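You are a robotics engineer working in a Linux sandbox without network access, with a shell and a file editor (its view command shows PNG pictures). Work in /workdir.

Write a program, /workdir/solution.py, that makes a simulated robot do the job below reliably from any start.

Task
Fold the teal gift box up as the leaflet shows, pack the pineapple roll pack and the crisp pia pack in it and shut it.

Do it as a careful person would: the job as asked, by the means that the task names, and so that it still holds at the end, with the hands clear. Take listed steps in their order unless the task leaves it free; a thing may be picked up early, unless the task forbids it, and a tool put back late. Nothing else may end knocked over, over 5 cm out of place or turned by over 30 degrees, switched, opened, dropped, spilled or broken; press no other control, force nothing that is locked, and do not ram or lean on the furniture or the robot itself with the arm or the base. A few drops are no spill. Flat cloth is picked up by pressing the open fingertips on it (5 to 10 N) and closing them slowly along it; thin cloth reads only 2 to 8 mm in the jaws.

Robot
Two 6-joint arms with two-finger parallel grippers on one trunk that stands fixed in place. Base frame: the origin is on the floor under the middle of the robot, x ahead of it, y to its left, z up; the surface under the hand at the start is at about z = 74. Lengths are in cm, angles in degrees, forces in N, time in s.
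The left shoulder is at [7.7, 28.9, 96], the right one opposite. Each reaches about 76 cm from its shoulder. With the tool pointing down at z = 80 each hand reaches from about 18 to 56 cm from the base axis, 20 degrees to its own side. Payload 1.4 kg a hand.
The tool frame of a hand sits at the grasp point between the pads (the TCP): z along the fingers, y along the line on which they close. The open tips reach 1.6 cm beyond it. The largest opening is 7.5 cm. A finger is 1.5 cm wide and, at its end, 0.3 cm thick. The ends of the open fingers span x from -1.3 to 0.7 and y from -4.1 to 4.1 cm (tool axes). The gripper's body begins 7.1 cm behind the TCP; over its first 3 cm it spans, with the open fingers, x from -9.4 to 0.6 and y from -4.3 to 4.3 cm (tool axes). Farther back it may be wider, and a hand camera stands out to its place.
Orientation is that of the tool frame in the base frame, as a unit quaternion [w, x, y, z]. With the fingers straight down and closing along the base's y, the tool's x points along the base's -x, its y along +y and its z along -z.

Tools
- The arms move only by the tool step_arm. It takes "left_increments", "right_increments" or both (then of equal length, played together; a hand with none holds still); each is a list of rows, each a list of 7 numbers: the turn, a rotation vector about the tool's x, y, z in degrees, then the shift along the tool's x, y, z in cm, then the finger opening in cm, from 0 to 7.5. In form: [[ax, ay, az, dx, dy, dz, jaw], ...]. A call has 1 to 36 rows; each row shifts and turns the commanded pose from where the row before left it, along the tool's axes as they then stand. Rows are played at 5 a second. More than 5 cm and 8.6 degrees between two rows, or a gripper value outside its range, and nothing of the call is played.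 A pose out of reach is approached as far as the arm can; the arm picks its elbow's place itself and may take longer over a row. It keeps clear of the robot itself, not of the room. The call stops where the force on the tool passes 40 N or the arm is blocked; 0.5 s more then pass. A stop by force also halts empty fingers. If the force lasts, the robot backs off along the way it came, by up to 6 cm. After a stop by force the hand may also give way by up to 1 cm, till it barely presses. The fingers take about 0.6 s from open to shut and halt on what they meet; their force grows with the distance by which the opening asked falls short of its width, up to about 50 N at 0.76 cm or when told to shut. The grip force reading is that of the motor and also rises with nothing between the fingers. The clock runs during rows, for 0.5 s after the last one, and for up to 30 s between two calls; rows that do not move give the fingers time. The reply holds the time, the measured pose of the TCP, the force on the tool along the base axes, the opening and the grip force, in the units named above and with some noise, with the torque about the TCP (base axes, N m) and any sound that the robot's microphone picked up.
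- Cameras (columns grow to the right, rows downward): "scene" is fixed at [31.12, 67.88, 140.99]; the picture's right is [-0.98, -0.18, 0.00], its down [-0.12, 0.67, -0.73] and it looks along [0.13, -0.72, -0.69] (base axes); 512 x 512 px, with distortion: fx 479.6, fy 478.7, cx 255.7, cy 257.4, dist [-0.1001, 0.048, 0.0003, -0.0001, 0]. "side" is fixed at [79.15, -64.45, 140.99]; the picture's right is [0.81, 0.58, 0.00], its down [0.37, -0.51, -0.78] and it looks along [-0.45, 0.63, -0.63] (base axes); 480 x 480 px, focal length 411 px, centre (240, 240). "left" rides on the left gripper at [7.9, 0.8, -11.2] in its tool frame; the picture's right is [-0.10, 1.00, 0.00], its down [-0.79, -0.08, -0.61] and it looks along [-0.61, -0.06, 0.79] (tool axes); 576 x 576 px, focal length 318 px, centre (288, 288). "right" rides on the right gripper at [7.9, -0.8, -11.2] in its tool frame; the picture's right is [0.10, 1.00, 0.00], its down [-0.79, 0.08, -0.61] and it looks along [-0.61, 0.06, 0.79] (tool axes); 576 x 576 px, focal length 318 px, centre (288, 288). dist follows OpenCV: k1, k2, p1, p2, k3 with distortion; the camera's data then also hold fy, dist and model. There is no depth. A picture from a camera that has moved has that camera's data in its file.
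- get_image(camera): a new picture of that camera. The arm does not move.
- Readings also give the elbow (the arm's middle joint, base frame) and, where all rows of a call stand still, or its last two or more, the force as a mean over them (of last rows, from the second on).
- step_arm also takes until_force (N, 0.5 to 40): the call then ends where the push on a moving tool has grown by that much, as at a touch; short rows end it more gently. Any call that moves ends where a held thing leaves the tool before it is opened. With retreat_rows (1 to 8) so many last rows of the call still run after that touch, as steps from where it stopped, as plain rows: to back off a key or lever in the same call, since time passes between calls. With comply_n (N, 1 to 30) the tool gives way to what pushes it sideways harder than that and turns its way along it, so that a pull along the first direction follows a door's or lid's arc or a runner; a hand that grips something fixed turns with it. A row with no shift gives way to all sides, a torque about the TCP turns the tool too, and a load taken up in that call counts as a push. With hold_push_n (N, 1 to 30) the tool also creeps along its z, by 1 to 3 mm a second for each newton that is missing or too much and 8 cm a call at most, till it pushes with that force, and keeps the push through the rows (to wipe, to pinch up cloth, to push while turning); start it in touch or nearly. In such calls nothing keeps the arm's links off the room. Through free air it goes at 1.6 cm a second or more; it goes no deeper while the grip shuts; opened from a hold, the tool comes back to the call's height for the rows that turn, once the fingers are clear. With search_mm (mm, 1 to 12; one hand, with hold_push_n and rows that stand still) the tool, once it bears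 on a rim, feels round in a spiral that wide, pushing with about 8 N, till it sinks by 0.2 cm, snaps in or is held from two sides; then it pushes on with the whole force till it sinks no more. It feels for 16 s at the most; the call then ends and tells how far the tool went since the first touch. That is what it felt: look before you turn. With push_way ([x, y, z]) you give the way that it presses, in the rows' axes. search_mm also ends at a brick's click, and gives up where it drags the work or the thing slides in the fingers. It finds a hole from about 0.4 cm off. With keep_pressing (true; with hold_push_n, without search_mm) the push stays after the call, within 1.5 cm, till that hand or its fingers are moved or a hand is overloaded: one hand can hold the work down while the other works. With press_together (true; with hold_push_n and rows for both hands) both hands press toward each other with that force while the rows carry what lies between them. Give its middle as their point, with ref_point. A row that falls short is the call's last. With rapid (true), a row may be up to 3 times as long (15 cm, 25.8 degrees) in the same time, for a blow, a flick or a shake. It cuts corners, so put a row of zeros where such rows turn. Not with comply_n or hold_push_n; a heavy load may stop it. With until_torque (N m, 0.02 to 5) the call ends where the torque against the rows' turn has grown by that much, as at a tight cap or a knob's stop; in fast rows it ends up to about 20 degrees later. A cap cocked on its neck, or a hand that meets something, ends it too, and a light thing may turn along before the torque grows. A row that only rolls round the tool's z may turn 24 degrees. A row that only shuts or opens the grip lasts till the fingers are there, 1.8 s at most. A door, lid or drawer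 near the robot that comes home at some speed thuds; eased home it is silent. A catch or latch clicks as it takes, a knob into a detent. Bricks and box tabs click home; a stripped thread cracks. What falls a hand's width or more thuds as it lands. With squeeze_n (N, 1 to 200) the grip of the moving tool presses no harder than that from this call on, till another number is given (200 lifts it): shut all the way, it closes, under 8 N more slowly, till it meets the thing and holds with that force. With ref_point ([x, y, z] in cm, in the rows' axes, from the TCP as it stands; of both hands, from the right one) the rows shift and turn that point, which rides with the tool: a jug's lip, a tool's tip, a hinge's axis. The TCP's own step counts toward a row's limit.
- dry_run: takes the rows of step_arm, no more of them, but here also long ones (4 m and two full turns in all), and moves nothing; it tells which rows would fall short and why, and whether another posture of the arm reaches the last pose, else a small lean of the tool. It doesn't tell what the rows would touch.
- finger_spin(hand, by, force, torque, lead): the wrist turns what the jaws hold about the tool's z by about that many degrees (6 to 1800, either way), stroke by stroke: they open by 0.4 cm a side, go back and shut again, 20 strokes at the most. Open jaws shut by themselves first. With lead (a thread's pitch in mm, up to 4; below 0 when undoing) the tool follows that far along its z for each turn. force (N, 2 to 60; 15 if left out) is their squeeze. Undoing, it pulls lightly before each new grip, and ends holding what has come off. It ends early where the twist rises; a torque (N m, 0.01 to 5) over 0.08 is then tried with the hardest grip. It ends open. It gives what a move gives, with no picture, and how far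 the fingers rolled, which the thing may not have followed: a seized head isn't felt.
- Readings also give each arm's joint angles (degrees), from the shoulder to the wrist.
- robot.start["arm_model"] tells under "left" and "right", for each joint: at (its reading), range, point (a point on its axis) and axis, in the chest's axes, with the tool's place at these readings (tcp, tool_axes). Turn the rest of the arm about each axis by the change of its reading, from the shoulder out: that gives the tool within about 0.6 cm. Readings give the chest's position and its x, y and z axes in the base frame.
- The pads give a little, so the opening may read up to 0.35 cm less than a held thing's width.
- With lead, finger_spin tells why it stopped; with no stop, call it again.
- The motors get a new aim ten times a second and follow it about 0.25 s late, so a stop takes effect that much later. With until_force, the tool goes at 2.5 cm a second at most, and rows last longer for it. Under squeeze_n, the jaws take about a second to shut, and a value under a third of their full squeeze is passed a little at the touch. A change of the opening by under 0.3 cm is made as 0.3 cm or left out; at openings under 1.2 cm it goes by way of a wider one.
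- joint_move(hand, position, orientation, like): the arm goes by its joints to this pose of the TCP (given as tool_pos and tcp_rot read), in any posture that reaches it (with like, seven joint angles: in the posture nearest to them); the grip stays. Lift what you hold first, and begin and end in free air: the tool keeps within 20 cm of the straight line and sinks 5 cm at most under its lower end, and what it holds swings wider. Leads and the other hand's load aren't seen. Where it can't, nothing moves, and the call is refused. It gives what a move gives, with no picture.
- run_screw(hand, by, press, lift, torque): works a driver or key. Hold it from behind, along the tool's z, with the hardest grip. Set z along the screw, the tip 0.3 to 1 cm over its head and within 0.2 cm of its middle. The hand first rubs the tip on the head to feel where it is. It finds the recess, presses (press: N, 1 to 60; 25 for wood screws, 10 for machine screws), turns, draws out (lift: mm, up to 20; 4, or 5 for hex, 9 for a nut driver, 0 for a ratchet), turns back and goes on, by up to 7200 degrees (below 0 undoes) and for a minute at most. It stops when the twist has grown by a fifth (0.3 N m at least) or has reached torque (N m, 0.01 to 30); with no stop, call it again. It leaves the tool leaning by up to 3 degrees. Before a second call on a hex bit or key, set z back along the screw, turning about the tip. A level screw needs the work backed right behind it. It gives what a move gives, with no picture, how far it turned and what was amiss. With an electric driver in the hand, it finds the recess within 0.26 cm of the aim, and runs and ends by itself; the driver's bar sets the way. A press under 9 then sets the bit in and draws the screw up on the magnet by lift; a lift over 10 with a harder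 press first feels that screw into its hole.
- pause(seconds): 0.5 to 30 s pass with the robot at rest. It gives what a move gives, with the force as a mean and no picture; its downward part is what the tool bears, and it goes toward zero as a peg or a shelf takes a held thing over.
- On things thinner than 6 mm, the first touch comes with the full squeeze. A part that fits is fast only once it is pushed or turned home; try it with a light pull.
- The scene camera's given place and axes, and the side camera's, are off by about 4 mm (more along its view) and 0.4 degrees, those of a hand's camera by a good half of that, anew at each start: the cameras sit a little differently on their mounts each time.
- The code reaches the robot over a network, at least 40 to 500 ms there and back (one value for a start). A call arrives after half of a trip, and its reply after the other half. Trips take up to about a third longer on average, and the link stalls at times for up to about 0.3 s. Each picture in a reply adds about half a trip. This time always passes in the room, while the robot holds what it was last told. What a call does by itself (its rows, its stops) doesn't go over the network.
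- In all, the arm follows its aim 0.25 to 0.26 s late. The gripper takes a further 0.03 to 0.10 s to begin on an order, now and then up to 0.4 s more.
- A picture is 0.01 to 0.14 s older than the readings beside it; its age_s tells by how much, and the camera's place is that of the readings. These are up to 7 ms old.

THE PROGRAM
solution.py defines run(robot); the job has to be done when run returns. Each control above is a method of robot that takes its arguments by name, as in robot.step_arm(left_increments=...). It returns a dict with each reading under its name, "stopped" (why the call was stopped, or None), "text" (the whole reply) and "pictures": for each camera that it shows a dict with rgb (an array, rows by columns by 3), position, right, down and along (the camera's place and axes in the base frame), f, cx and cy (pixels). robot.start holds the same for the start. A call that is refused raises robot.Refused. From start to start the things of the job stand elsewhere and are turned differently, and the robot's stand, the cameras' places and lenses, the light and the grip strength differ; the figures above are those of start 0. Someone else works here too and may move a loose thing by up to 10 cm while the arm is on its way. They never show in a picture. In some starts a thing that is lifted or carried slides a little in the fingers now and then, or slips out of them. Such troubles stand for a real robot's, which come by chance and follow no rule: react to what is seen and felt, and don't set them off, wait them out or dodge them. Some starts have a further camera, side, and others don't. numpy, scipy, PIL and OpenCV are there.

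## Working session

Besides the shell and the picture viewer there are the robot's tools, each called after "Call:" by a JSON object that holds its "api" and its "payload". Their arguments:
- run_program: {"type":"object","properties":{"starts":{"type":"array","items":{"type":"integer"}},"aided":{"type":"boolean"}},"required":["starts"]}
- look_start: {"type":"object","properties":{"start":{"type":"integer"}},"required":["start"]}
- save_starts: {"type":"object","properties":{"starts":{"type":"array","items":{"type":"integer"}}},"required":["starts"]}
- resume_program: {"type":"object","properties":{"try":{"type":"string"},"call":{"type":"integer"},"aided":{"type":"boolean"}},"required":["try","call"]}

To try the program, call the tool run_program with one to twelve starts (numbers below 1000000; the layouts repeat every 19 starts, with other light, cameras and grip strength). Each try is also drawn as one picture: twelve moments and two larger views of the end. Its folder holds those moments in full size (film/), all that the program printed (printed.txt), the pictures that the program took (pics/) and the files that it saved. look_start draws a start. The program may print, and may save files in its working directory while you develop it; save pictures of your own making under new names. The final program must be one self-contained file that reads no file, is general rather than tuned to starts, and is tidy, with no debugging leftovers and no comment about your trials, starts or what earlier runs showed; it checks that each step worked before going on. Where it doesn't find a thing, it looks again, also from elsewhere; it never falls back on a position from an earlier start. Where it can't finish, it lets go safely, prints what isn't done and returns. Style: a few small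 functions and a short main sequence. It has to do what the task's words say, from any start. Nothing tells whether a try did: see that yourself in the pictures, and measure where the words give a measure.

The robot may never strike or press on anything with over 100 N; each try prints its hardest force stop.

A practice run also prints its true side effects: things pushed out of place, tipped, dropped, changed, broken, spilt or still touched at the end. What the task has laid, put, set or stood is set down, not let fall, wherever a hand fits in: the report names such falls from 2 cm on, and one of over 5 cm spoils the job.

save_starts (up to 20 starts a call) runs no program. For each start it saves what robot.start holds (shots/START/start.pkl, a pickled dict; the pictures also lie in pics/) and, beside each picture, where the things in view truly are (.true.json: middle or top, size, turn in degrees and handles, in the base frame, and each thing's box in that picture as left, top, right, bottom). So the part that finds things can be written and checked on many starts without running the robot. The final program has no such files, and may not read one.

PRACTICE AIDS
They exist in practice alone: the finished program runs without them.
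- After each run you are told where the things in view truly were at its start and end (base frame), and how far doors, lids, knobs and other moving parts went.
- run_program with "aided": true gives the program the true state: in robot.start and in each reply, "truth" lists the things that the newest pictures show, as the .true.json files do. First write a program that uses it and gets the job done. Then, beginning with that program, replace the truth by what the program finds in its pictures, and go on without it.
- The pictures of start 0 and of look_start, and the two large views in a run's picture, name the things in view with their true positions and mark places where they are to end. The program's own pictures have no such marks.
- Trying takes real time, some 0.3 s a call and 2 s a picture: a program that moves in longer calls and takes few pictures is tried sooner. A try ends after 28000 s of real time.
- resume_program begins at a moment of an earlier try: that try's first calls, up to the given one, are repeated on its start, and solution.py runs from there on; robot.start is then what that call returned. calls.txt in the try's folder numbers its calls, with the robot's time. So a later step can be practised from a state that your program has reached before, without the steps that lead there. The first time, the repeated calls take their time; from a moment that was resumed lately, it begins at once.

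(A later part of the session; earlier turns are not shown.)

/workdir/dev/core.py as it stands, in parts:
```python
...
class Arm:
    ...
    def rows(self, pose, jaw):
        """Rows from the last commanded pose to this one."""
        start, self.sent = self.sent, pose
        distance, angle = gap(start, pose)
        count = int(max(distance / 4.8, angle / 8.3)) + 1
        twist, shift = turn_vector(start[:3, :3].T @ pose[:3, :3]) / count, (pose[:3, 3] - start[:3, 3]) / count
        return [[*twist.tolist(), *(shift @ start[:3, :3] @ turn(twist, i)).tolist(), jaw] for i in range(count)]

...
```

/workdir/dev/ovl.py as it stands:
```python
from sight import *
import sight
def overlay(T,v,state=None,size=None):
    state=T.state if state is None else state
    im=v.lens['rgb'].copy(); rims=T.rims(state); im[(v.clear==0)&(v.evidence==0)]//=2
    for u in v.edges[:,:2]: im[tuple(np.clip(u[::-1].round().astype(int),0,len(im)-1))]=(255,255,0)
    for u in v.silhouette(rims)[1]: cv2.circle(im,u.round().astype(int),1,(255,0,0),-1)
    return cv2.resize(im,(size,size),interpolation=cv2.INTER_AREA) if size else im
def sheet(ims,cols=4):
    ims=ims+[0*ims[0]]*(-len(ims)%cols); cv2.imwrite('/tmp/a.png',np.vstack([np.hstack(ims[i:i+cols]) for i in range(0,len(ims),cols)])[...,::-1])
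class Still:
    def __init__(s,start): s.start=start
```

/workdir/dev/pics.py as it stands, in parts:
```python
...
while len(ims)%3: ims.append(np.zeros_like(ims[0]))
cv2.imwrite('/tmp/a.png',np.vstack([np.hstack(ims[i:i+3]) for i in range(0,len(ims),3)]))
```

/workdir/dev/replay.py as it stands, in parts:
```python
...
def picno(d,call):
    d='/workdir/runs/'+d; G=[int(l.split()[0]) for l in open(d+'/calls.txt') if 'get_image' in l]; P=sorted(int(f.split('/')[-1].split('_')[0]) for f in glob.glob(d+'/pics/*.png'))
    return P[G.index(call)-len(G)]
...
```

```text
truly, at the start (base frame, cm): teal gift box middle [33.3, 14.0, 74.1], turned -105.0 degrees; pineapple roll pack middle [38.6, 42.9, 74.9], turned -148.0 degrees; teal gift box inside top [33.7, 13.8, 74.3], turned -105.0 degrees; crisp pia pack middle [37.7, -31.3, 74.9], turned 93.0 degrees; teal gift box right inner wall middle [28.6, -3.5, 74.1], turned to 0.0 degrees (shut 90.0, open 0.0); teal gift box right wall top middle [29.5, -0.3, 74.1], turned to 0.0 degrees (shut 90.0, open 0.0); teal gift box right outer wall middle [30.3, 2.9, 74.1], turned to -0.0 degrees (shut 90.0, open 0.0); teal gift box right front ear middle [22.0, 6.0, 74.1], turned to -0.0 degrees (shut 90.0, open 0.0); teal gift box left front ear middle [27.6, 26.5, 74.1], turned to -0.0 degrees (shut 90.0, open 0.0); teal gift box right back ear middle [39.1, 1.4, 74.1], turned to 0.0 degrees (shut 90.0, open 0.0); teal gift box left outer wall middle [36.3, 25.0, 74.1], turned to -0.0 degrees (shut 90.0, open 0.0); teal gift box left wall top middle [37.2, 28.2, 74.1], turned to 0.0 degrees (shut 90.0, open 0.0); teal gift box left inner wall middle [38.0, 31.4, 74.1], turned to 0.0 degrees (shut 90.0, open 0.0); teal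 gift box front wall middle [24.7, 16.3, 74.1], turned to 0.0 degrees (shut 90.0, open 0.0); teal gift box left back ear middle [44.6, 21.9, 74.1], turned to 0.0 degrees (shut 90.0, open 0.0); teal gift box right lid wing middle [48.1, 0.2, 74.1], turned to 0.0 degrees (shut 90.0, open 0.0)
truly, at the end (base frame, cm): teal gift box right wall top middle [43.2, -8.9, 80.3], turned to 84.3 degrees (shut 90.0, open 0.0); teal gift box left wall top middle [41.7, 7.1, 80.3], turned to 83.8 degrees (shut 90.0, open 0.0); teal gift box right outer wall middle [43.2, -9.2, 77.2], turned to 89.6 degrees (shut 90.0, open 0.0); teal gift box left outer wall middle [41.6, 7.4, 77.2], turned to 89.6 degrees (shut 90.0, open 0.0); teal gift box right lid wing middle [43.1, -8.1, 77.8], turned to 90.9 degrees (shut 90.0, open 0.0); teal gift box right inner wall middle [43.2, -8.5, 77.3], turned to 95.0 degrees (shut 90.0, open 0.0); teal gift box left inner wall middle [41.7, 6.7, 77.3], turned to 95.5 degrees (shut 90.0, open 0.0); teal gift box lid middle [42.5, -0.9, 80.0], turned to 91.0 degrees (shut 90.0, open 0.0); teal gift box front wall middle [36.5, -1.5, 77.2], turned to 89.2 degrees (shut 90.0, open 0.0); teal gift box back wall middle [48.2, -0.4, 77.2], turned to 91.2 degrees (shut 90.0, open 0.0)
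truly, parts that move: teal gift box right inner wall turns from 90 (shut) to 0 (open) degrees: 0 at the start, 0 to 108.5 on the way, 95 at the end; teal gift box right wall top turns from 90 (shut) to 0 (open) degrees: 0 at the start, 0 to 98.5 on the way, 84.3 at the end; teal gift box right outer wall turns from 90 (shut) to 0 (open) degrees: -0 at the start, -1.9 to 90.4 on the way, 89.6 at the end; teal gift box right front ear turns from 90 (shut) to 0 (open) degrees: -0 at the start, -27.7 to 154.2 on the way, 89.5 at the end; teal gift box left front ear turns from 90 (shut) to 0 (open) degrees: -0 at the start, -26.7 to 154.1 on the way, 89.5 at the end; teal gift box right back ear turns from 90 (shut) to 0 (open) degrees: 0 at the start, -24.8 to 154.4 on the way, 89.5 at the end; teal gift box left outer wall turns from 90 (shut) to 0 (open) degrees: -0 at the start, -0.1 to 90.4 on the way, 89.6 at the end; teal gift box left wall top turns from 90 (shut) to 0 (open) degrees: 0 at the start, 0 to 98.1 on the way, 83.8 at the end
Trouble while trying to lift the back wall: stopped in row 4 (right hand): the force on the tool passed its limit at 40 N (the readings are from after the stop); the commanded pose is now the measured one
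The box is folded, packed and shut.

start 143: the program ran to its end; ended at 1441 s after 773 calls; force stops 0; side effects: none; picture: runs/155_start143/film.png
truly, at the start (base frame, cm): teal gift box middle [32.6, 8.4, 74.1], turned -96.0 degrees; pineapple roll pack middle [23.6, 42.3, 74.9], turned 67.0 degrees; teal gift box inside top [33.0, 8.3, 74.3], turned -96.0 degrees; crisp pia pack middle [40.2, -23.1, 74.9], turned -176.0 degrees; teal gift box left inner wall middle [34.6, 26.4, 74.1], turned to 0.0 degrees (shut 90.0, open 0.0); teal gift box left wall top middle [34.3, 23.0, 74.1], turned to 0.0 degrees (shut 90.0, open 0.0); teal gift box left outer wall middle [33.9, 19.7, 74.1], turned to -0.0 degrees (shut 90.0, open 0.0); teal gift box left front ear middle [25.0, 19.9, 74.1], turned to -0.0 degrees (shut 90.0, open 0.0); teal gift box right outer wall middle [31.4, -3.0, 74.1], turned to -0.0 degrees (shut 90.0, open 0.0); teal gift box right wall top middle [31.0, -6.3, 74.1], turned to 0.0 degrees (shut 90.0, open 0.0); teal gift box right front ear middle [22.7, -1.2, 74.1], turned to -0.0 degrees (shut 90.0, open 0.0); teal gift box right inner wall middle [30.6, -9.7, 74.1], turned to 0.0 degrees (shut 90.0, open 0.0); teal gift box left back ear middle [42.6, 17.9, 74.1], turned to 0.0 degrees (shut 90.0, open 0.0); teal gift box right back ear middle [40.2, -3.2, 74.1], turned to 0.0 degrees (shut 90.0, open 0.0); teal gift box front wall middle [23.8, 9.3, 74.1], turned to 0.0 degrees (shut 90.0, open 0.0); teal gift box back wall middle [41.5, 7.4, 74.1], turned to -0.0 degrees (shut 90.0, open 0.0)
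truly, at the end (base frame, cm): teal gift box right wall top middle [44.4, -9.0, 80.2], turned to 91.3 degrees (shut 90.0, open 0.0); teal gift box left wall top middle [43.8, 7.0, 80.3], turned to 89.6 degrees (shut 90.0, open 0.0); teal gift box right outer wall middle [44.5, -9.4, 77.2], turned to 89.6 degrees (shut 90.0, open 0.0); teal gift box right lid wing middle [44.4, -8.0, 77.8], turned to 95.4 degrees (shut 90.0, open 0.0); teal gift box right inner wall middle [44.4, -8.7, 77.2], turned to 88.0 degrees (shut 90.0, open 0.0); teal gift box left outer wall middle [43.8, 7.3, 77.2], turned to 89.5 degrees (shut 90.0, open 0.0); teal gift box left inner wall middle [43.8, 6.6, 77.3], turned to 89.7 degrees (shut 90.0, open 0.0); teal gift box left lid wing middle [43.8, 6.0, 77.8], turned to 94.2 degrees (shut 90.0, open 0.0); teal gift box lid middle [44.1, -1.0, 80.0], turned to 91.1 degrees (shut 90.0, open 0.0); teal gift box front wall middle [38.2, -1.3, 77.2], turned to 89.2 degrees (shut 90.0, open 0.0); teal gift box back wall middle [49.9, -0.8, 77.2], turned to 91.2 degrees (shut 90.0, open 0.0); gift box leaflet middle [71.9, 10.0, 87.3], turned -90.0 degrees
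truly, parts that move: teal gift box left inner wall turns from 90 (shut) to 0 (open) degrees: 0 at the start, 0 to 109.6 on the way, 89.7 at the end; teal gift box left wall top turns from 90 (shut) to 0 (open) degrees: 0 at the start, 0 to 98.3 on the way, 89.6 at the end; teal gift box left outer wall turns from 90 (shut) to 0 (open) degrees: -0 at the start, -0.1 to 90.4 on the way, 89.5 at the end; teal gift box left front ear turns from 90 (shut) to 0 (open) degrees: -0 at the start, -24.9 to 155.5 on the way, 89.5 at the end; teal gift box right outer wall turns from 90 (shut) to 0 (open) degrees: -0 at the start, -0.1 to 90.4 on the way, 89.6 at the end; teal gift box right wall top turns from 90 (shut) to 0 (open) degrees: 0 at the start, -0.2 to 98.9 on the way, 91.3 at the end; teal gift box right front ear turns from 90 (shut) to 0 (open) degrees: -0 at the start, -26.8 to 152.2 on the way, 89.5 at the end; teal gift box right inner wall turns from 90 (shut) to 0 (open) degrees: 0 at the start, 0 to 97.4 on the way, 88 at the end
The box is folded, packed and shut.

start 144: the program ran to its end; ended at 1162 s after 762 calls; force stops 0; side effects: none; picture: runs/155_start144/film.png
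truly, at the start (base frame, cm): teal gift box middle [33.3, 8.8, 74.1], turned -84.0 degrees; pineapple roll pack middle [29.5, 43.4, 74.9], turned 21.0 degrees; teal gift box inside top [33.7, 8.9, 74.3], turned -84.0 degrees; crisp pia pack middle [33.8, -28.7, 74.9], turned -17.0 degrees; teal gift box left inner wall middle [31.3, 26.8, 74.1], turned to 0.0 degrees (shut 90.0, open 0.0); teal gift box left wall top middle [31.7, 23.5, 74.1], turned to 0.0 degrees (shut 90.0, open 0.0); teal gift box left outer wall middle [32.1, 20.2, 74.1], turned to -0.0 degrees (shut 90.0, open 0.0); teal gift box left back ear middle [40.9, 20.4, 74.1], turned to 0.0 degrees (shut 90.0, open 0.0); teal gift box right front ear middle [25.7, -2.7, 74.1], turned to -0.0 degrees (shut 90.0, open 0.0); teal gift box right wall top middle [35.0, -5.9, 74.1], turned to 0.0 degrees (shut 90.0, open 0.0); teal gift box right outer wall middle [34.6, -2.5, 74.1], turned to -0.0 degrees (shut 90.0, open 0.0); teal gift box right inner wall middle [35.3, -9.2, 74.1], turned to 0.0 degrees (shut 90.0, open 0.0); teal gift box left front ear middle [23.4, 18.4, 74.1], turned to -0.0 degrees (shut 90.0, open 0.0); teal gift box left lid wing middle [50.0, 20.2, 74.1], turned to 0.0 degrees (shut 90.0, open 0.0); teal gift box front wall middle [24.5, 7.9, 74.1], turned to 0.0 degrees (shut 90.0, open 0.0); teal gift box right back ear middle [43.3, -0.7, 74.1], turned to 0.0 degrees (shut 90.0, open 0.0)
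truly, at the end (base frame, cm): teal gift box left wall top middle [42.4, 8.0, 80.3], turned to 85.9 degrees (shut 90.0, open 0.0); teal gift box right wall top middle [43.5, -8.0, 80.3], turned to 84.9 degrees (shut 90.0, open 0.0); teal gift box left outer wall middle [42.4, 8.3, 77.2], turned to 89.6 degrees (shut 90.0, open 0.0); teal gift box right outer wall middle [43.5, -8.4, 77.2], turned to 89.6 degrees (shut 90.0, open 0.0); teal gift box left inner wall middle [42.5, 7.6, 77.3], turned to 93.4 degrees (shut 90.0, open 0.0); teal gift box right inner wall middle [43.5, -7.7, 77.3], turned to 94.4 degrees (shut 90.0, open 0.0); teal gift box right lid wing middle [43.5, -7.1, 77.8], turned to 93.8 degrees (shut 90.0, open 0.0); teal gift box lid middle [43.0, 0.0, 80.0], turned to 91.1 degrees (shut 90.0, open 0.0); teal gift box front wall middle [37.0, -0.4, 77.2], turned to 89.2 degrees (shut 90.0, open 0.0); teal gift box back wall middle [48.8, 0.4, 77.2], turned to 91.2 degrees (shut 90.0, open 0.0)
truly, parts that move: teal gift box left inner wall turns from 90 (shut) to 0 (open) degrees: 0 at the start, 0 to 107.7 on the way, 93.4 at the end; teal gift box left wall top turns from 90 (shut) to 0 (open) degrees: 0 at the start, 0 to 98.3 on the way, 85.9 at the end; teal gift box left outer wall turns from 90 (shut) to 0 (open) degrees: -0 at the start, -0.1 to 90.4 on the way, 89.6 at the end; teal gift box left back ear turns from 90 (shut) to 0 (open) degrees: 0 at the start, -25.8 to 159.3 on the way, 89.5 at the end; teal gift box right front ear turns from 90 (shut) to 0 (open) degrees: -0 at the start, -27.8 to 154.7 on the way, 89.5 at the end; teal gift box right wall top turns from 90 (shut) to 0 (open) degrees: 0 at the start, 0 to 98.3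 on the way, 84.9 at the end; teal gift box right outer wall turns from 90 (shut) to 0 (open) degrees: -0 at the start, -0.1 to 90.4 on the way, 89.6 at the end; teal gift box right inner wall turns from 90 (shut) to 0 (open) degrees: 0 at the start, 0 to 108.2 on the way, 94.4 at the end
The box is folded, packed and shut.

start 145: the program ran to its end; ended at 1154 s after 711 calls; force stops 1, the hardest at 40 N; side effects: none; picture: runs/155_start145/film.png
truly, at the start (base frame, cm): teal gift box middle [32.6, -0.7, 74.1], turned -144.0 degrees; pineapple roll pack middle [53.5, 28.8, 74.9], turned -47.0 degrees; teal gift box inside top [32.8, -1.0, 74.3], turned -144.0 degrees; crisp pia pack middle [29.5, -30.9, 74.9], turned -66.0 degrees; teal gift box right lid wing middle [35.2, -20.7, 74.1], turned to 0.0 degrees (shut 90.0, open 0.0); teal gift box right back ear middle [29.1, -14.0, 74.1], turned to 0.0 degrees (shut 90.0, open 0.0); teal gift box lid middle [42.9, -15.1, 74.1], turned to -0.0 degrees (shut 90.0, open 0.0); teal gift box back wall middle [37.8, -8.0, 74.1], turned to -0.0 degrees (shut 90.0, open 0.0); teal gift box tuck flap middle [47.8, -21.9, 74.1], turned to -0.0 degrees (shut 90.0, open 0.0); teal gift box right outer wall middle [23.3, -7.3, 74.1], turned to -0.0 degrees (shut 90.0, open 0.0); teal gift box left lid wing middle [50.6, -9.7, 74.1], turned to 0.0 degrees (shut 90.0, open 0.0); teal gift box front wall middle [27.4, 6.6, 74.1], turned to 0.0 degrees (shut 90.0, open 0.0); teal gift box right wall top middle [20.5, -9.3, 74.1], turned to -0.0 degrees (shut 90.0, open 0.0); teal gift box right inner wall middle [17.8, -11.2, 74.1], turned to -0.0 degrees (shut 90.0, open 0.0); teal gift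 box left back ear middle [46.3, -1.7, 74.1], turned to 0.0 degrees (shut 90.0, open 0.0); teal gift box left front ear middle [36.0, 12.7, 74.1], turned to -0.0 degrees (shut 90.0, open 0.0)
truly, at the end (base frame, cm): teal gift box right wall top middle [43.1, -9.4, 80.3], turned to 85.9 degrees (shut 90.0, open 0.0); teal gift box left wall top middle [42.4, 6.7, 80.3], turned to 84.4 degrees (shut 90.0, open 0.0); teal gift box right outer wall middle [43.1, -9.7, 77.2], turned to 89.6 degrees (shut 90.0, open 0.0); teal gift box right lid wing middle [43.1, -8.4, 77.8], turned to 93.0 degrees (shut 90.0, open 0.0); teal gift box right inner wall middle [43.1, -9.0, 77.3], turned to 93.5 degrees (shut 90.0, open 0.0); teal gift box left outer wall middle [42.4, 7.0, 77.2], turned to 89.6 degrees (shut 90.0, open 0.0); teal gift box left lid wing middle [42.5, 5.9, 77.8], turned to 89.0 degrees (shut 90.0, open 0.0); teal gift box left inner wall middle [42.5, 6.3, 77.3], turned to 94.9 degrees (shut 90.0, open 0.0); teal gift box lid middle [42.8, -1.3, 80.0], turned to 91.0 degrees (shut 90.0, open 0.0); teal gift box front wall middle [36.8, -1.6, 77.2], turned to 89.2 degrees (shut 90.0, open 0.0); teal gift box back wall middle [48.6, -1.1, 77.2], turned to 91.2 degrees (shut 90.0, open 0.0)
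truly, parts that move: teal gift box right lid wing turns from 90 (shut) to 0 (open) degrees: 0 at the start, -4.9 to 172 on the way, 93 at the end; teal gift box right back ear turns from 90 (shut) to 0 (open) degrees: 0 at the start, -25.5 to 163.3 on the way, 89.6 at the end; teal gift box lid turns from 90 (shut) to 0 (open) degrees: -0 at the start, -3.8 to 91.1 on the way, 91 at the end; teal gift box back wall turns from 90 (shut) to 0 (open) degrees: -0 at the start, -0 to 147.7 on the way, 91.2 at the end; teal gift box tuck flap turns from 90 (shut) to 0 (open) degrees: -0 at the start, -1.9 to 121.8 on the way, 88.5 at the end; teal gift box right outer wall turns from 90 (shut) to 0 (open) degrees: -0 at the start, -0.1 to 90.4 on the way, 89.6 at the end; teal gift box left lid wing turns from 90 (shut) to 0 (open) degrees: 0 at the start, 0 to 162.1 on the way, 89 at the end; teal gift box front wall turns from 90 (shut) to 0 (open) degrees: 0 at the start, 0 to 147 on the way, 89.2 at the end
Trouble while trying to lift the front flap: stopped in row 14 (right hand): the force on the tool passed its limit at 40 N (the readings are from after the stop); the commanded pose is now the measured one
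The box is folded, packed and shut.

start 146: the program ran to its end; ended at 1220 s after 855 calls; force stops 0; side effects: none; picture: runs/155_start146/film.png
truly, at the start (base frame, cm): teal gift box middle [39.0, 6.1, 74.1], turned -84.0 degrees; pineapple roll pack middle [51.3, 38.8, 74.9], turned 54.0 degrees; teal gift box inside top [39.4, 6.1, 74.3], turned -84.0 degrees; crisp pia pack middle [45.7, -29.1, 74.9], turned -45.0 degrees; teal gift box right front ear middle [31.3, -5.4, 74.1], turned to -0.0 degrees (shut 90.0, open 0.0); teal gift box right wall top middle [40.5, -8.6, 74.1], turned to 0.0 degrees (shut 90.0, open 0.0); teal gift box right inner wall middle [40.9, -11.9, 74.1], turned to 0.0 degrees (shut 90.0, open 0.0); teal gift box right outer wall middle [40.2, -5.2, 74.1], turned to -0.0 degrees (shut 90.0, open 0.0); teal gift box left front ear middle [29.1, 15.8, 74.1], turned to -0.0 degrees (shut 90.0, open 0.0); teal gift box left outer wall middle [37.8, 17.4, 74.1], turned to -0.0 degrees (shut 90.0, open 0.0); teal gift box front wall middle [30.1, 5.2, 74.1], turned to 0.0 degrees (shut 90.0, open 0.0); teal gift box left wall top middle [37.5, 20.8, 74.1], turned to 0.0 degrees (shut 90.0, open 0.0); teal gift box left inner wall middle [37.1, 24.1, 74.1], turned to 0.0 degrees (shut 90.0, open 0.0); teal gift box right back ear middle [48.9, -3.6, 74.1], turned to 0.0 degrees (shut 90.0, open 0.0); teal gift box left back ear middle [46.7, 17.6, 74.1], turned to 0.0 degrees (shut 90.0, open 0.0); teal gift box back wall middle [47.9, 7.0, 74.1], turned to -0.0 degrees (shut 90.0, open 0.0)
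truly, at the end (base frame, cm): teal gift box middle [42.0, -27.6, 74.1], turned -143.0 degrees; crisp pia pack middle [42.0, -28.0, 77.0], turned -55.0 degrees; teal gift box tuck flap middle [42.8, -28.6, 92.6], turned to 54.6 degrees (shut 90.0, open 0.0); teal gift box right lid wing middle [37.9, -33.9, 85.5], turned to 93.6 degrees (shut 90.0, open 0.0); teal gift box lid middle [44.9, -31.5, 85.9], turned to 11.5 degrees (shut 90.0, open 0.0); teal gift box right wall top middle [35.6, -32.4, 80.3], turned to 85.2 degrees (shut 90.0, open 0.0); teal gift box left lid wing middle [49.4, -25.4, 85.5], turned to 88.6 degrees (shut 90.0, open 0.0); teal gift box front wall middle [38.5, -22.9, 77.2], turned to 90.5 degrees (shut 90.0, open 0.0); teal gift box right inner wall middle [35.9, -32.2, 77.3], turned to 94.1 degrees (shut 90.0, open 0.0); teal gift box right outer wall middle [35.3, -32.6, 77.2], turned to 89.6 degrees (shut 90.0, open 0.0); teal gift box left wall top middle [48.5, -22.9, 80.3], turned to 82.6 degrees (shut 90.0, open 0.0); teal gift box back wall middle [45.6, -32.4, 77.2], turned to 89.8 degrees (shut 90.0, open 0.0); teal gift box left front ear middle [46.5, -20.3, 77.0], turned to 89.5 degrees (shut 90.0, open 0.0); teal gift box left inner wall middle [48.2, -23.1, 77.3], turned to 96.7 degrees (shut 90.0, open 0.0); teal gift box left outer wall middle [48.7, -22.7, 77.2], turned to 89.6 degrees (shut 90.0, open 0.0)
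truly, parts that move: teal gift box right front ear turns from 90 (shut) to 0 (open) degrees: -0 at the start, -25.7 to 158.6 on the way, 89.5 at the end; teal gift box right wall top turns from 90 (shut) to 0 (open) degrees: 0 at the start, 0 to 99.3 on the way, 85.2 at the end; teal gift box right inner wall turns from 90 (shut) to 0 (open) degrees: 0 at the start, 0 to 107.7 on the way, 94.1 at the end; teal gift box right outer wall turns from 90 (shut) to 0 (open) degrees: -0 at the start, -3.4 to 90.4 on the way, 89.6 at the end; teal gift box left front ear turns from 90 (shut) to 0 (open) degrees: -0 at the start, -24.4 to 157.6 on the way, 89.5 at the end; teal gift box left outer wall turns from 90 (shut) to 0 (open) degrees: -0 at the start, -0.1 to 90.4 on the way, 89.6 at the end; teal gift box front wall turns from 90 (shut) to 0 (open) degrees: 0 at the start, 0 to 146.8 on the way, 90.5 at the end; teal gift box left wall top turns from 90 (shut) to 0 (open) degrees: 0 at the start, -0.1 to 98.2 on the way, 82.6 at the end
Trouble while trying to shut the lid: the lid or its tuck flap has not followed the fingers
Trouble while trying to shut the lid: the lid or its tuck flap has not followed the fingers
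Trouble while trying to shut the lid: the lid or its tuck flap has not followed the fingers
Stopped: could not shut the lid. Not done: shut the box

start 147: the program ran to its end; ended at 1172 s after 733 calls; force stops 0; side effects: none; picture: runs/155_start147/film.png
truly, at the start (base frame, cm): teal gift box middle [43.9, 5.7, 74.1], turned -108.0 degrees; pineapple roll pack middle [61.5, 30.3, 74.9], turned -22.0 degrees; teal gift box inside top [44.3, 5.5, 74.3], turned -108.0 degrees; crisp pia pack middle [43.2, -22.9, 74.9], turned 22.0 degrees; teal gift box right front ear middle [32.2, -1.7, 74.1], turned to -0.0 degrees (shut 90.0, open 0.0); teal gift box right inner wall middle [38.2, -11.5, 74.1], turned to 0.0 degrees (shut 90.0, open 0.0); teal gift box right wall top middle [39.3, -8.4, 74.1], turned to 0.0 degrees (shut 90.0, open 0.0); teal gift box right outer wall middle [40.3, -5.2, 74.1], turned to -0.0 degrees (shut 90.0, open 0.0); teal gift box front wall middle [35.4, 8.4, 74.1], turned to 0.0 degrees (shut 90.0, open 0.0); teal gift box right back ear middle [49.0, -7.2, 74.1], turned to 0.0 degrees (shut 90.0, open 0.0); teal gift box back wall middle [52.4, 2.9, 74.1], turned to -0.0 degrees (shut 90.0, open 0.0); teal gift box left front ear middle [38.8, 18.5, 74.1], turned to -0.0 degrees (shut 90.0, open 0.0); teal gift box left outer wall middle [47.4, 16.5, 74.1], turned to -0.0 degrees (shut 90.0, open 0.0); teal gift box right lid wing middle [57.9, -8.9, 74.1], turned to 0.0 degrees (shut 90.0, open 0.0); teal gift box left wall top middle [48.5, 19.7, 74.1], turned to 0.0 degrees (shut 90.0, open 0.0); teal gift box lid middle [60.8, 0.1, 74.1], turned to -0.0 degrees (shut 90.0, open 0.0)
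truly, at the end (base frame, cm): teal gift box left wall top middle [40.6, 7.4, 80.3], turned to 86.8 degrees (shut 90.0, open 0.0); teal gift box right wall top middle [42.7, -8.5, 80.3], turned to 87.1 degrees (shut 90.0, open 0.0); teal gift box left outer wall middle [40.5, 7.7, 77.2], turned to 89.6 degrees (shut 90.0, open 0.0); teal gift box left inner wall middle [40.6, 7.0, 77.3], turned to 92.5 degrees (shut 90.0, open 0.0); teal gift box left lid wing middle [40.7, 6.3, 77.8], turned to 96.1 degrees (shut 90.0, open 0.0); teal gift box right outer wall middle [42.7, -8.8, 77.2], turned to 89.6 degrees (shut 90.0, open 0.0); teal gift box right inner wall middle [42.6, -8.1, 77.3], turned to 92.3 degrees (shut 90.0, open 0.0); teal gift box right lid wing middle [42.6, -7.5, 77.8], turned to 94.6 degrees (shut 90.0, open 0.0); teal gift box lid middle [41.6, -0.6, 80.0], turned to 91.1 degrees (shut 90.0, open 0.0); teal gift box front wall middle [35.7, -1.4, 77.2], turned to 89.2 degrees (shut 90.0, open 0.0); teal gift box back wall middle [47.4, 0.2, 77.2], turned to 91.2 degrees (shut 90.0, open 0.0)
truly, parts that move: teal gift box right front ear turns from 90 (shut) to 0 (open) degrees: -0 at the start, -27.3 to 157.5 on the way, 89.5 at the end; teal gift box right inner wall turns from 90 (shut) to 0 (open) degrees: 0 at the start, -0.1 to 106 on the way, 92.3 at the end; teal gift box right wall top turns from 90 (shut) to 0 (open) degrees: 0 at the start, -0.3 to 98.3 on the way, 87.1 at the end; teal gift box right outer wall turns from 90 (shut) to 0 (open) degrees: -0 at the start, -0.1 to 90.4 on the way, 89.6 at the end; teal gift box front wall turns from 90 (shut) to 0 (open) degrees: 0 at the start, 0 to 147.6 on the way, 89.2 at the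 end; teal gift box right back ear turns from 90 (shut) to 0 (open) degrees: 0 at the start, -23.6 to 159.4 on the way, 89.5 at the end; teal gift box back wall turns from 90 (shut) to 0 (open) degrees: -0 at the start, -0 to 147.1 on the way, 91.2 at the end; teal gift box left front ear turns from 90 (shut) to 0 (open) degrees: -0 at the start, -26.8 to 157.4 on the way, 89.5 at the end
The box is folded, packed and shut.
```

View /workdir/runs/155_start146/film.png

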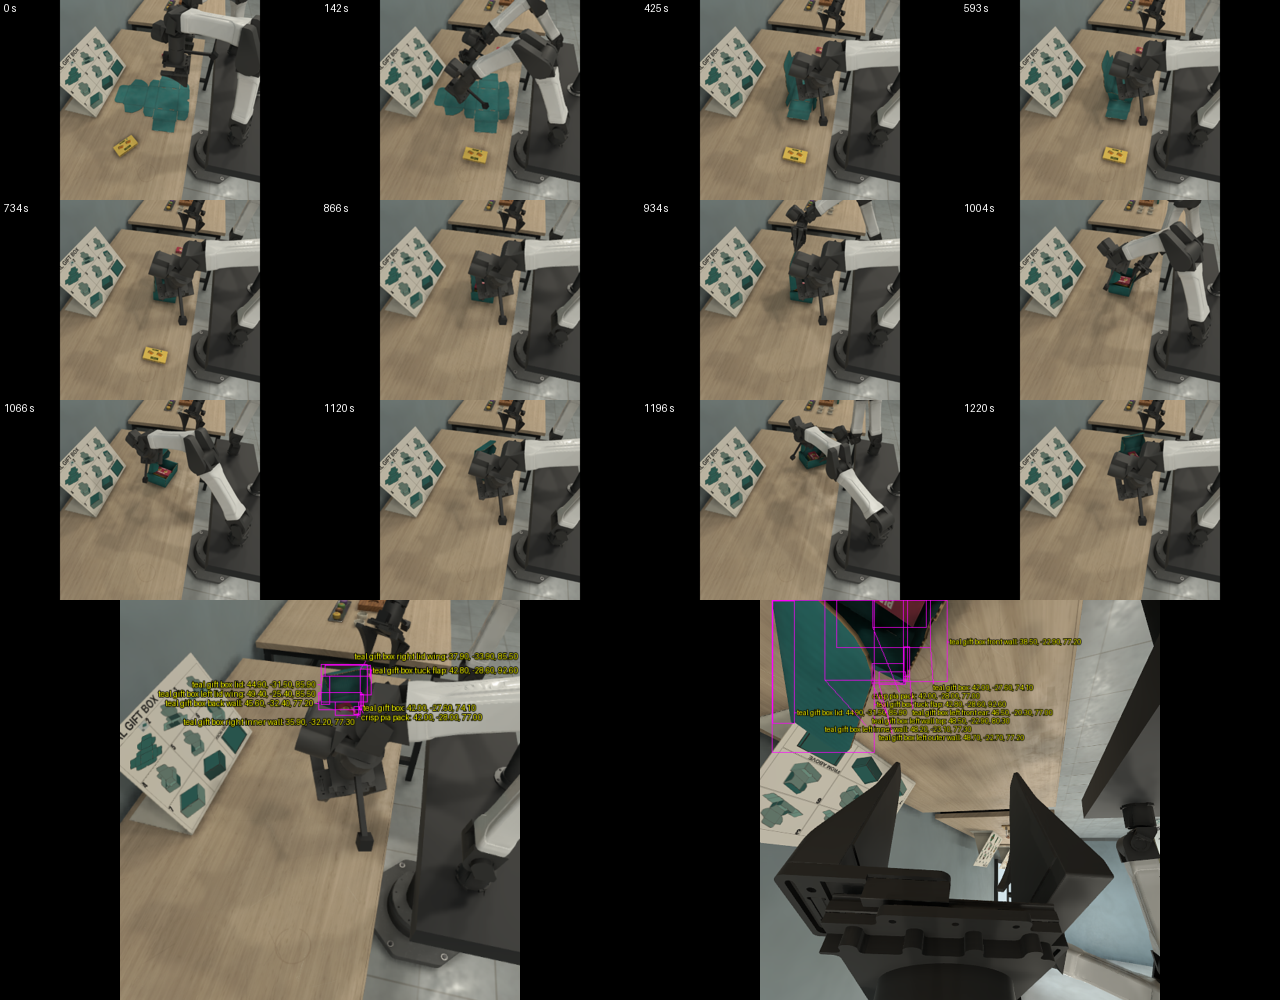

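```bash
cd /workdir; ls runs/155_start146 | head; ls runs/155_start146/pics | wc -l; sed -n '660,860p' runs/155_start146/calls.txt | cut -c1-110 | grep -v get_image | head -150; sed -n 80,100p dev/hz.py; cat dev/see.py; cat dev/replay.py | head -40
```

```text
calls.txt
film
film.png
pics
printed.txt
solution.py
758
671 926.3 s step_arm
672 927.3 s step_arm
673 929.5 s step_arm
674 930.5 s step_arm
675 932.7 s step_arm
676 934.2 s step_arm
681 940.5 s step_arm
682 941.4 s step_arm
683 947.0 s pause
684 950.6 s step_arm
685 951.5 s step_arm
686 953.5 s step_arm
687 954.9 s step_arm
688 957.3 s step_arm
689 962.8 s step_arm
694 966.9 s step_arm
695 969.0 s step_arm
696 970.0 s step_arm
697 971.6 s step_arm
702 978.0 s step_arm
703 978.9 s step_arm
704 979.9 s step_arm
705 995.5 s pause
710 1002.1 s step_arm
711 1003.1 s step_arm
712 1004.0 s step_arm
717 1010.3 s step_arm
718 1011.5 s step_arm
719 1012.4 s step_arm
724 1015.1 s step_arm
725 1016.6 s step_arm
726 1019.4 s step_arm
727 1020.8 s step_arm
728 1022.3 s step_arm
729 1025.3 s step_arm
742 1032.9 s step_arm
743 1034.5 s step_arm
744 1035.4 s step_arm
745 1037.6 s step_arm
746 1039.2 s step_arm
751 1043.3 s step_arm
752 1044.2 s step_arm
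753 1049.8 s pause
754 1054.0 s step_arm
755 1055.0 s step_arm
756 1056.9 s step_arm
757 1058.3 s step_arm
758 1060.8 s step_arm
759 1066.2 s step_arm
764 1070.0 s step_arm
765 1071.0 s step_arm
766 1073.2 s step_arm
767 1074.1 s step_arm
768 1075.7 s step_arm
773 1083.7 s step_arm
774 1088.7 s step_arm
775 1089.7 s step_arm
776 1090.6 s step_arm
777 1106.2 s pause
782 1108.4 s step_arm
783 1110.0 s step_arm
784 1113.1 s step_arm
785 1114.5 s step_arm
786 1116.1 s step_arm
787 1118.9 s step_arm
800 1126.6 s step_arm
801 1127.6 s step_arm
802 1129.2 s step_arm
803 1130.2 s step_arm
804 1132.3 s step_arm
805 1133.9 s step_arm
810 1138.0 s step_arm
811 1139.0 s step_arm
812 1144.6 s pause
813 1150.1 s step_arm
814 1151.0 s step_arm
815 1152.0 s step_arm
816 1154.0 s step_arm
817 1155.4 s step_arm
818 1157.9 s step_arm
819 1162.7 s step_arm
824 1166.5 s step_arm
825 1167.5 s step_arm
826 1169.9 s step_arm
827 1171.5 s step_arm
832 1178.5 s step_arm
833 1179.5 s step_arm
834 1180.5 s step_arm
835 1196.0 s pause
840 1198.2 s step_arm
841 1199.8 s step_arm
842 1203.7 s step_arm
843 1205.0 s step_arm
844 1206.8 s step_arm
845 1209.6 s step_arm
850 1211.8 s step_arm
851 1213.4 s step_arm
852 1215.2 s step_arm
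853 1216.5 s step_arm
854 1218.1 s step_arm
855 1219.9 s step_arm
        pickle.dump((s.n,dump(box)),open(f'at_{f.__name__}.pkl','wb')); s.log(f'== {f.__name__} after call {s.n} t={s.clock}')
        try: f(box,*box.hands.values())
        except Trouble as e: print('STOP in',f.__name__,str(e)[:200]); s.log('== STOP',e); return
    pickle.dump((s.n,dump(box)),open('at_end.pkl','wb')); s.log(f'== end after call {s.n} t={s.clock}')
"""dev/py dev/see.py RUN:START:CALL ... : redo these looks and draw them"""
from replay import *
ims=[]
for x in sys.argv[1:]:
    r,s,c=x.split(':'); box,a,k=at(f'{r}_start{s}',int(c)); box.look(*a,**k); print(x,box.state[:3],{n:round(v) for n,v in box.folds.items() if abs(v)>5 and n not in box.fixed})
    ims+=[crop(box,v) for v in box.views]+[np.zeros((320,320,3),np.uint8)]*(4-len(box.views))
sheet(ims)
"""offline: a robot that serves a run's pictures from a given picture number on"""
import pickle,json,glob,sys
from job import *
from ovl import overlay,sheet
np.set_printoptions(precision=2,suppress=True,linewidth=220)
class Pics:
    def __init__(s,d,n): s.d,s.n=d,n
    def get_image(s,camera):
        f=next(f for f in sorted(glob.glob(f'{s.d}/pics/*_{camera}.png'),key=lambda f:int(f.split('/')[-1].split('_')[0])) if int(f.split('/')[-1].split('_')[0])>=s.n)
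        s.n=int(f.split('/')[-1].split('_')[0])+1; p=json.load(open(f[:-3]+'json')); p['rgb']=cv2.imread(f)[...,::-1].copy(); return {'pictures':{camera:p}}
def load(d,name,n):
    d='/workdir/runs/'+d; o=pickle.load(open(f'{d}/{name}.pkl','rb')); box=pickle.loads(o[1] if name.startswith('at_') else o[0]); box.robot=Pics(d,n); return box,o[1:]
def picno(d,call):
    d='/workdir/runs/'+d; G=[int(l.split()[0]) for l in open(d+'/calls.txt') if 'get_image' in l]; P=sorted(int(f.split('/')[-1].split('_')[0]) for f in glob.glob(d+'/pics/*.png'))
    return P[G.index(call)-len(G)]
def at(d,call):
    box,(a,k)=load(d,f'pre{call}',picno(d,call)); return box,a,k
def crop(box,v,size=320,r=17,state=None):
    im=overlay(box,v,state); m,z=v.project(apply(box.pose,(0,0,6))); r=int(min(r*v.lens['f']/z,len(im)//2)); m=np.clip(m,r,len(im)-r).astype(int)
    return cv2.resize(im[m[1]-r:m[1]+r,m[0]-r:m[0]+r],(size,size),interpolation=cv2.INTER_AREA)
```

```bash
cd /workdir; cat dev/pics.py; cat > dev/cs.py <<'EOF'
"""dev/py dev/cs.py RUN_startN call call ... : raw pictures of the looks that begin at these calls"""
from replay import *
d=sys.argv[1]; rows=[]
G=[int(l.split()[0]) for l in open(f'/workdir/runs/{d}/calls.txt') if 'get_image' in l]
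for c in map(int,sys.argv[2:]):
    row=[]
    for k in range(4):
        if c+k in G:
            f=glob.glob(f'/workdir/runs/{d}/pics/{picno(d,c+k):03d}_*.png')[0]; im=cv2.imread(f)
            if 'scene' in f: im=im[60:340,120:400]
            if 'side' in f: im=im[100:380,100:380]
            im=cv2.resize(im,(400,400),interpolation=cv2.INTER_AREA); cv2.putText(im,f'{c+k} '+f.split('_')[-1][:-4],(4,16),0,.55,(0,255,255),1); row.append(im)
        else: row.append(np.zeros((400,400,3),np.uint8))
    rows.append(np.hstack(row))
cv2.imwrite('/tmp/a.png',np.vstack(rows))
EOF
dev/py dev/cs.py 155_start146 690 698 706 720
```

```text
import sys,cv2,numpy as np
d=sys.argv[1]; ims=[cv2.resize(cv2.imread(f'/workdir/runs/{d}/pics/{n}.png'),(480,480)) for n in sys.argv[2:]]
while len(ims)%3: ims.append(np.zeros_like(ims[0]))
cv2.imwrite('/tmp/a.png',np.vstack([np.hstack(ims[i:i+3]) for i in range(0,len(ims),3)]))
```

View /tmp/a.png

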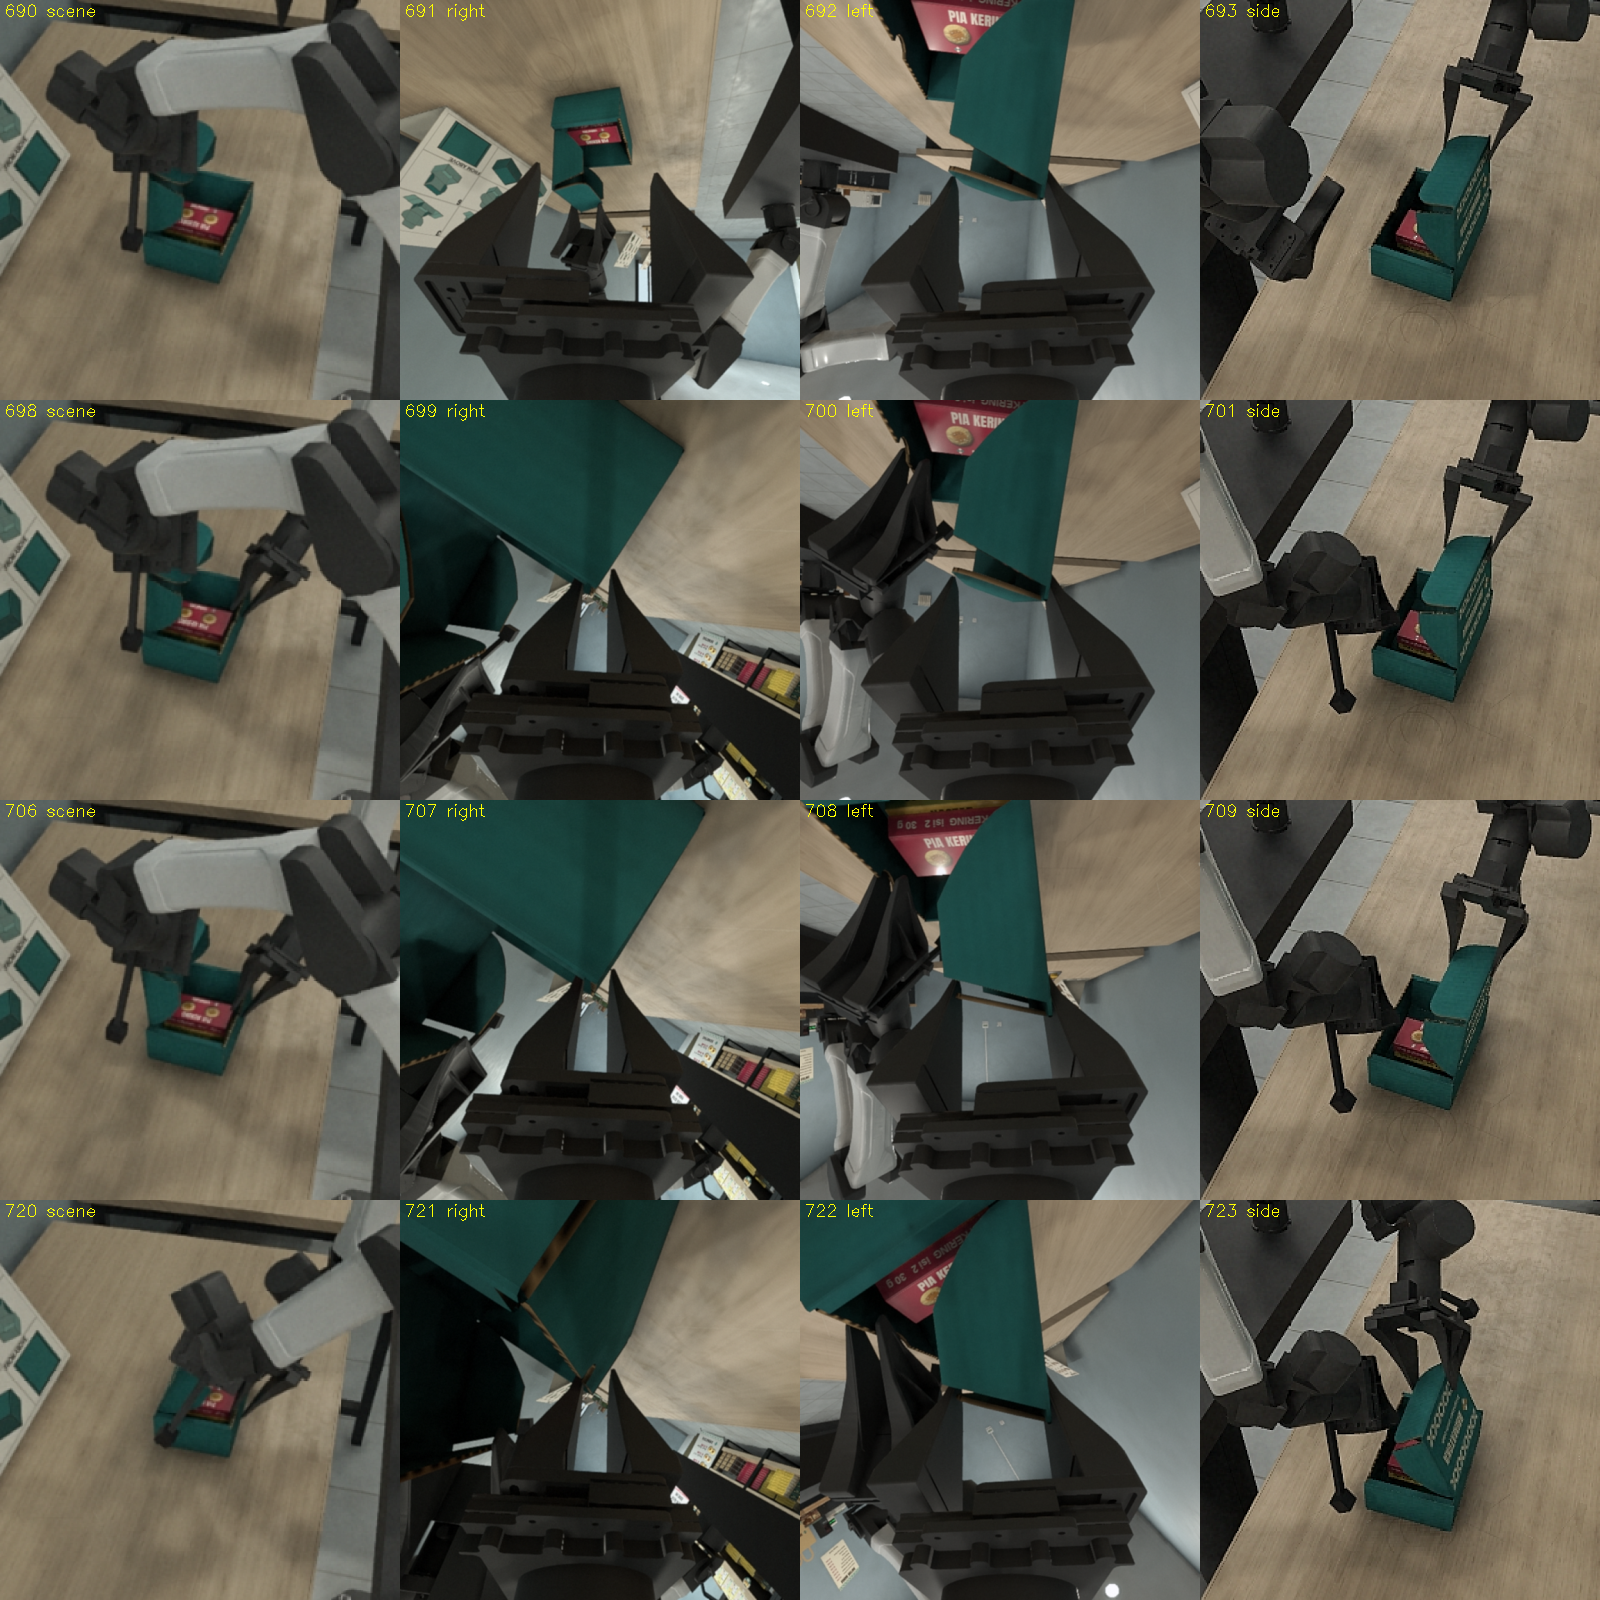

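```bash
cd /workdir; dev/harness ""; cat dev/gt.py; dev/py dev/gt.py 150 | cut -c1-260
```

```text
import sys; sys.path.insert(0,'/workdir/dev')
import hz
from job import *
def run(robot): hz.drive(robot)
"""per stage of guide_tuck: first-move error, then what the look gave"""
import re,sys,glob
for run in sys.argv[1:]:
  for f in sorted(glob.glob(f'/workdir/runs/{run}_start*/log.txt')):
    L=open(f).read().split('== close_box')
    if len(L)<2: continue
    out=[];e=None;last=None
    for l in L[1].split('\n'):
        if 'guide_tuck:' in l and ' L at ' in l:
            v=re.search(r'err \[(.*?)\]',l)[1].split()
            if e is None: e=v
        m=re.match(r'#\d+ \S*?(\w+):\d+ \[(.*?)\]',l)
        if m:
            x,y,yaw=map(float,m[2].split()); g=lambda k:(lambda q:(q[2] or q[1]) if q else '0')(re.search(k+r'=(-?\d+)\??(?:/(-?\d+))?',l))
            if m[1]=='guide_tuck': out.append(f"[e{e[0]},{e[2]} dx{x-last[0]:+.1f} dy{y-last[1]:+.1f} r{yaw-last[2]:+.0f} {g('lid')}/{g('tk')}]")
            elif m[1] in('back_up','hold_front','catch_tuck'): out.append(f"{m[1][0]}{x-last[0]:+.1f}({g('lid')}/{g('tk')})")
            elif m[1]=='close_box': out.append('RETRY')
            e=None; last=x,y,yaw; end=f"end {x},{y},{yaw} {g('lid')}/{g('tk')} W{g('LW')},{g('RW')}"
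    print(f.split('/')[3],*out,end, 'STOP' if '== STOP' in L[1] else '')
150_start124 c+0.6(6/99) h+0.0(5/99) [e-0.2,-0.4 dx-0.1 dy+0.0 r+0 11/121] [e1.2,0.4 dx+0.0 dy+0.0 r+0 27/123] [e0.9,0.6 dx+0.0 dy+0.0 r+0 45/124] b-0.5(49/123) [e0.5,0.5 dx+0.1 dy+0.0 r-0 63/123] end 41.7,-0.9,3.1 91/89 W92,92 
150_start125 c+0.6(4/100) h+0.2(4/100) [e-0.1,0. dx+0.0 dy-0.1 r-0 14/115] [e0.3,0.4 dx+0.2 dy-0.1 r-0 26/116] b-0.4(31/116) [e0.2,0.8 dx+0.1 dy+0.0 r-0 49/115] [e0.2,0.5 dx+0.1 dy+0.0 r-0 67/113] end 44.0,0.2,-0.0 91/88 W101,92 
150_start126 c+0.8(4/101) h+0.0(5/101) [e-0.,-0.8 dx-0.1 dy+0.0 r+1 9/122] [e1.2,0.2 dx-0.2 dy+0.0 r+1 28/120] [e1.,0.2 dx+0.0 dy+0.2 r+2 45/126] b-0.5(48/125) [e0.7,0.3 dx+0.0 dy+0.1 r+0 63/126] end 42.8,-0.1,6.1 91/88 W92,93 
150_start127 c+0.8(5/99) h+0.1(5/99) [e-0.4,-0.4 dx+0.1 dy+0.0 r-1 9/118] [e0.8,0.4 dx+0.0 dy-0.1 r-1 23/121] [e1.,0.8 dx-0.2 dy+0.1 r+1 43/127] b-0.2(45/125) [e0.5,0.6 dx+0.0 dy+0.0 r+0 63/125] end 42.8,-0.2,2.0 91/88 W95,98 
150_start128 c+0.6(6/103) h+0.1(6/102) [e-0.1,-0.6 dx-0.1 dy-0.1 r+0 11/122] [e1.1,0.3 dx+0.1 dy+0.0 r-0 28/122] [e0.8,0.4 dx+0.0 dy+0.0 r-1 45/126] b-0.4(50/125) [e0.6,0.4 dx-0.1 dy+0.1 r-0 65/124] end 42.3,-0.1,5.2 91/88 W92,94 
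150_start129 c+1.0(8/96) h+0.2(8/96) [e-0.2,-0.5 dx+0.0 dy+0.0 r-1 10/118] [e1.,0.3 dx-0.1 dy+0.0 r+0 25/120] [e1.4,1.3 dx-0.1 dy-0.1 r+0 45/118] b-0.2(49/118) [e0.3,0.4 dx+0.0 dy+0.0 r+0 65/117] end 43.1,-0.3,3.7 91/89 W92,92 
150_start130 c+1.4(10/92) h+0.0(10/92) [e-0.7,-0.2 dx+0.7 dy-0.4 r-0 23/109] [e0.,0. dx+0.0 dy+0.0 r+0 31/114] b-0.1(31/118) [e0.4,0.5 dx+0.0 dy+0.0 r-0 46/122] [e0.5,0.8 dx+0.0 dy+0.0 r-1 68/117] end 43.7,-0.9,-1.1 91/90 W92,97 
150_start131 c+1.4(9/95) h+0.0(9/96) [e-0.2,-0.6 dx+0.0 dy+0.0 r-0 12/123] [e0.9,0.3 dx+0.0 dy-0.1 r+0 23/124] [e0.9,0.6 dx+0.0 dy+0.0 r+0 45/127] b-0.5(47/125) [e0.5,0.4 dx+0.0 dy+0.0 r-0 66/124] end 42.5,-1.4,2.2 91/89 W91,96 
150_start132 c+2.1(11/96) h+0.0(11/95) [e0.2,-0.7 dx+0.0 dy-0.2 r-0 11/126] [e1.,0.1 dx-0.2 dy+0.0 r-0 21/127] [e1.3,0.5 dx-0.1 dy+0.0 r+0 44/128] b-0.3(49/126) [e0.6,0.4 dx+0.0 dy+0.1 r+0 61/127] end 44.3,-1.4,1.3 91/88 W95,95 
150_start133 c+0.4(6/101) h+0.2(7/102) [e-0.2,0.3 dx-0.1 dy+0.0 r-0 20/113] [e0.7,0.2 dx+0.0 dy+0.0 r-0 27/120] [e0.9,0.7 dx+0.0 dy+0.0 r-0 43/124] b-0.2(48/122) [e0.5,0.5 dx+0.1 dy+0.0 r+0 63/123] end 43.4,-0.4,3.8 91/88 W90,91 
150_start135 c+0.5(5/100) h+0.2(6/100) [e-0.1,-0.2 dx-0.1 dy+0.0 r+1 13/117] [e1.,0.4 dx+0.1 dy+0.0 r+0 28/120] [e1.8,2.3 dx+0.0 dy-0.1 r-1 48/120] b-0.5(50/116) [e0.1,0.2 dx+0.1 dy-0.1 r+1 64/117] end 42.2,-0.4,1.0 91/89 W96,93 
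```

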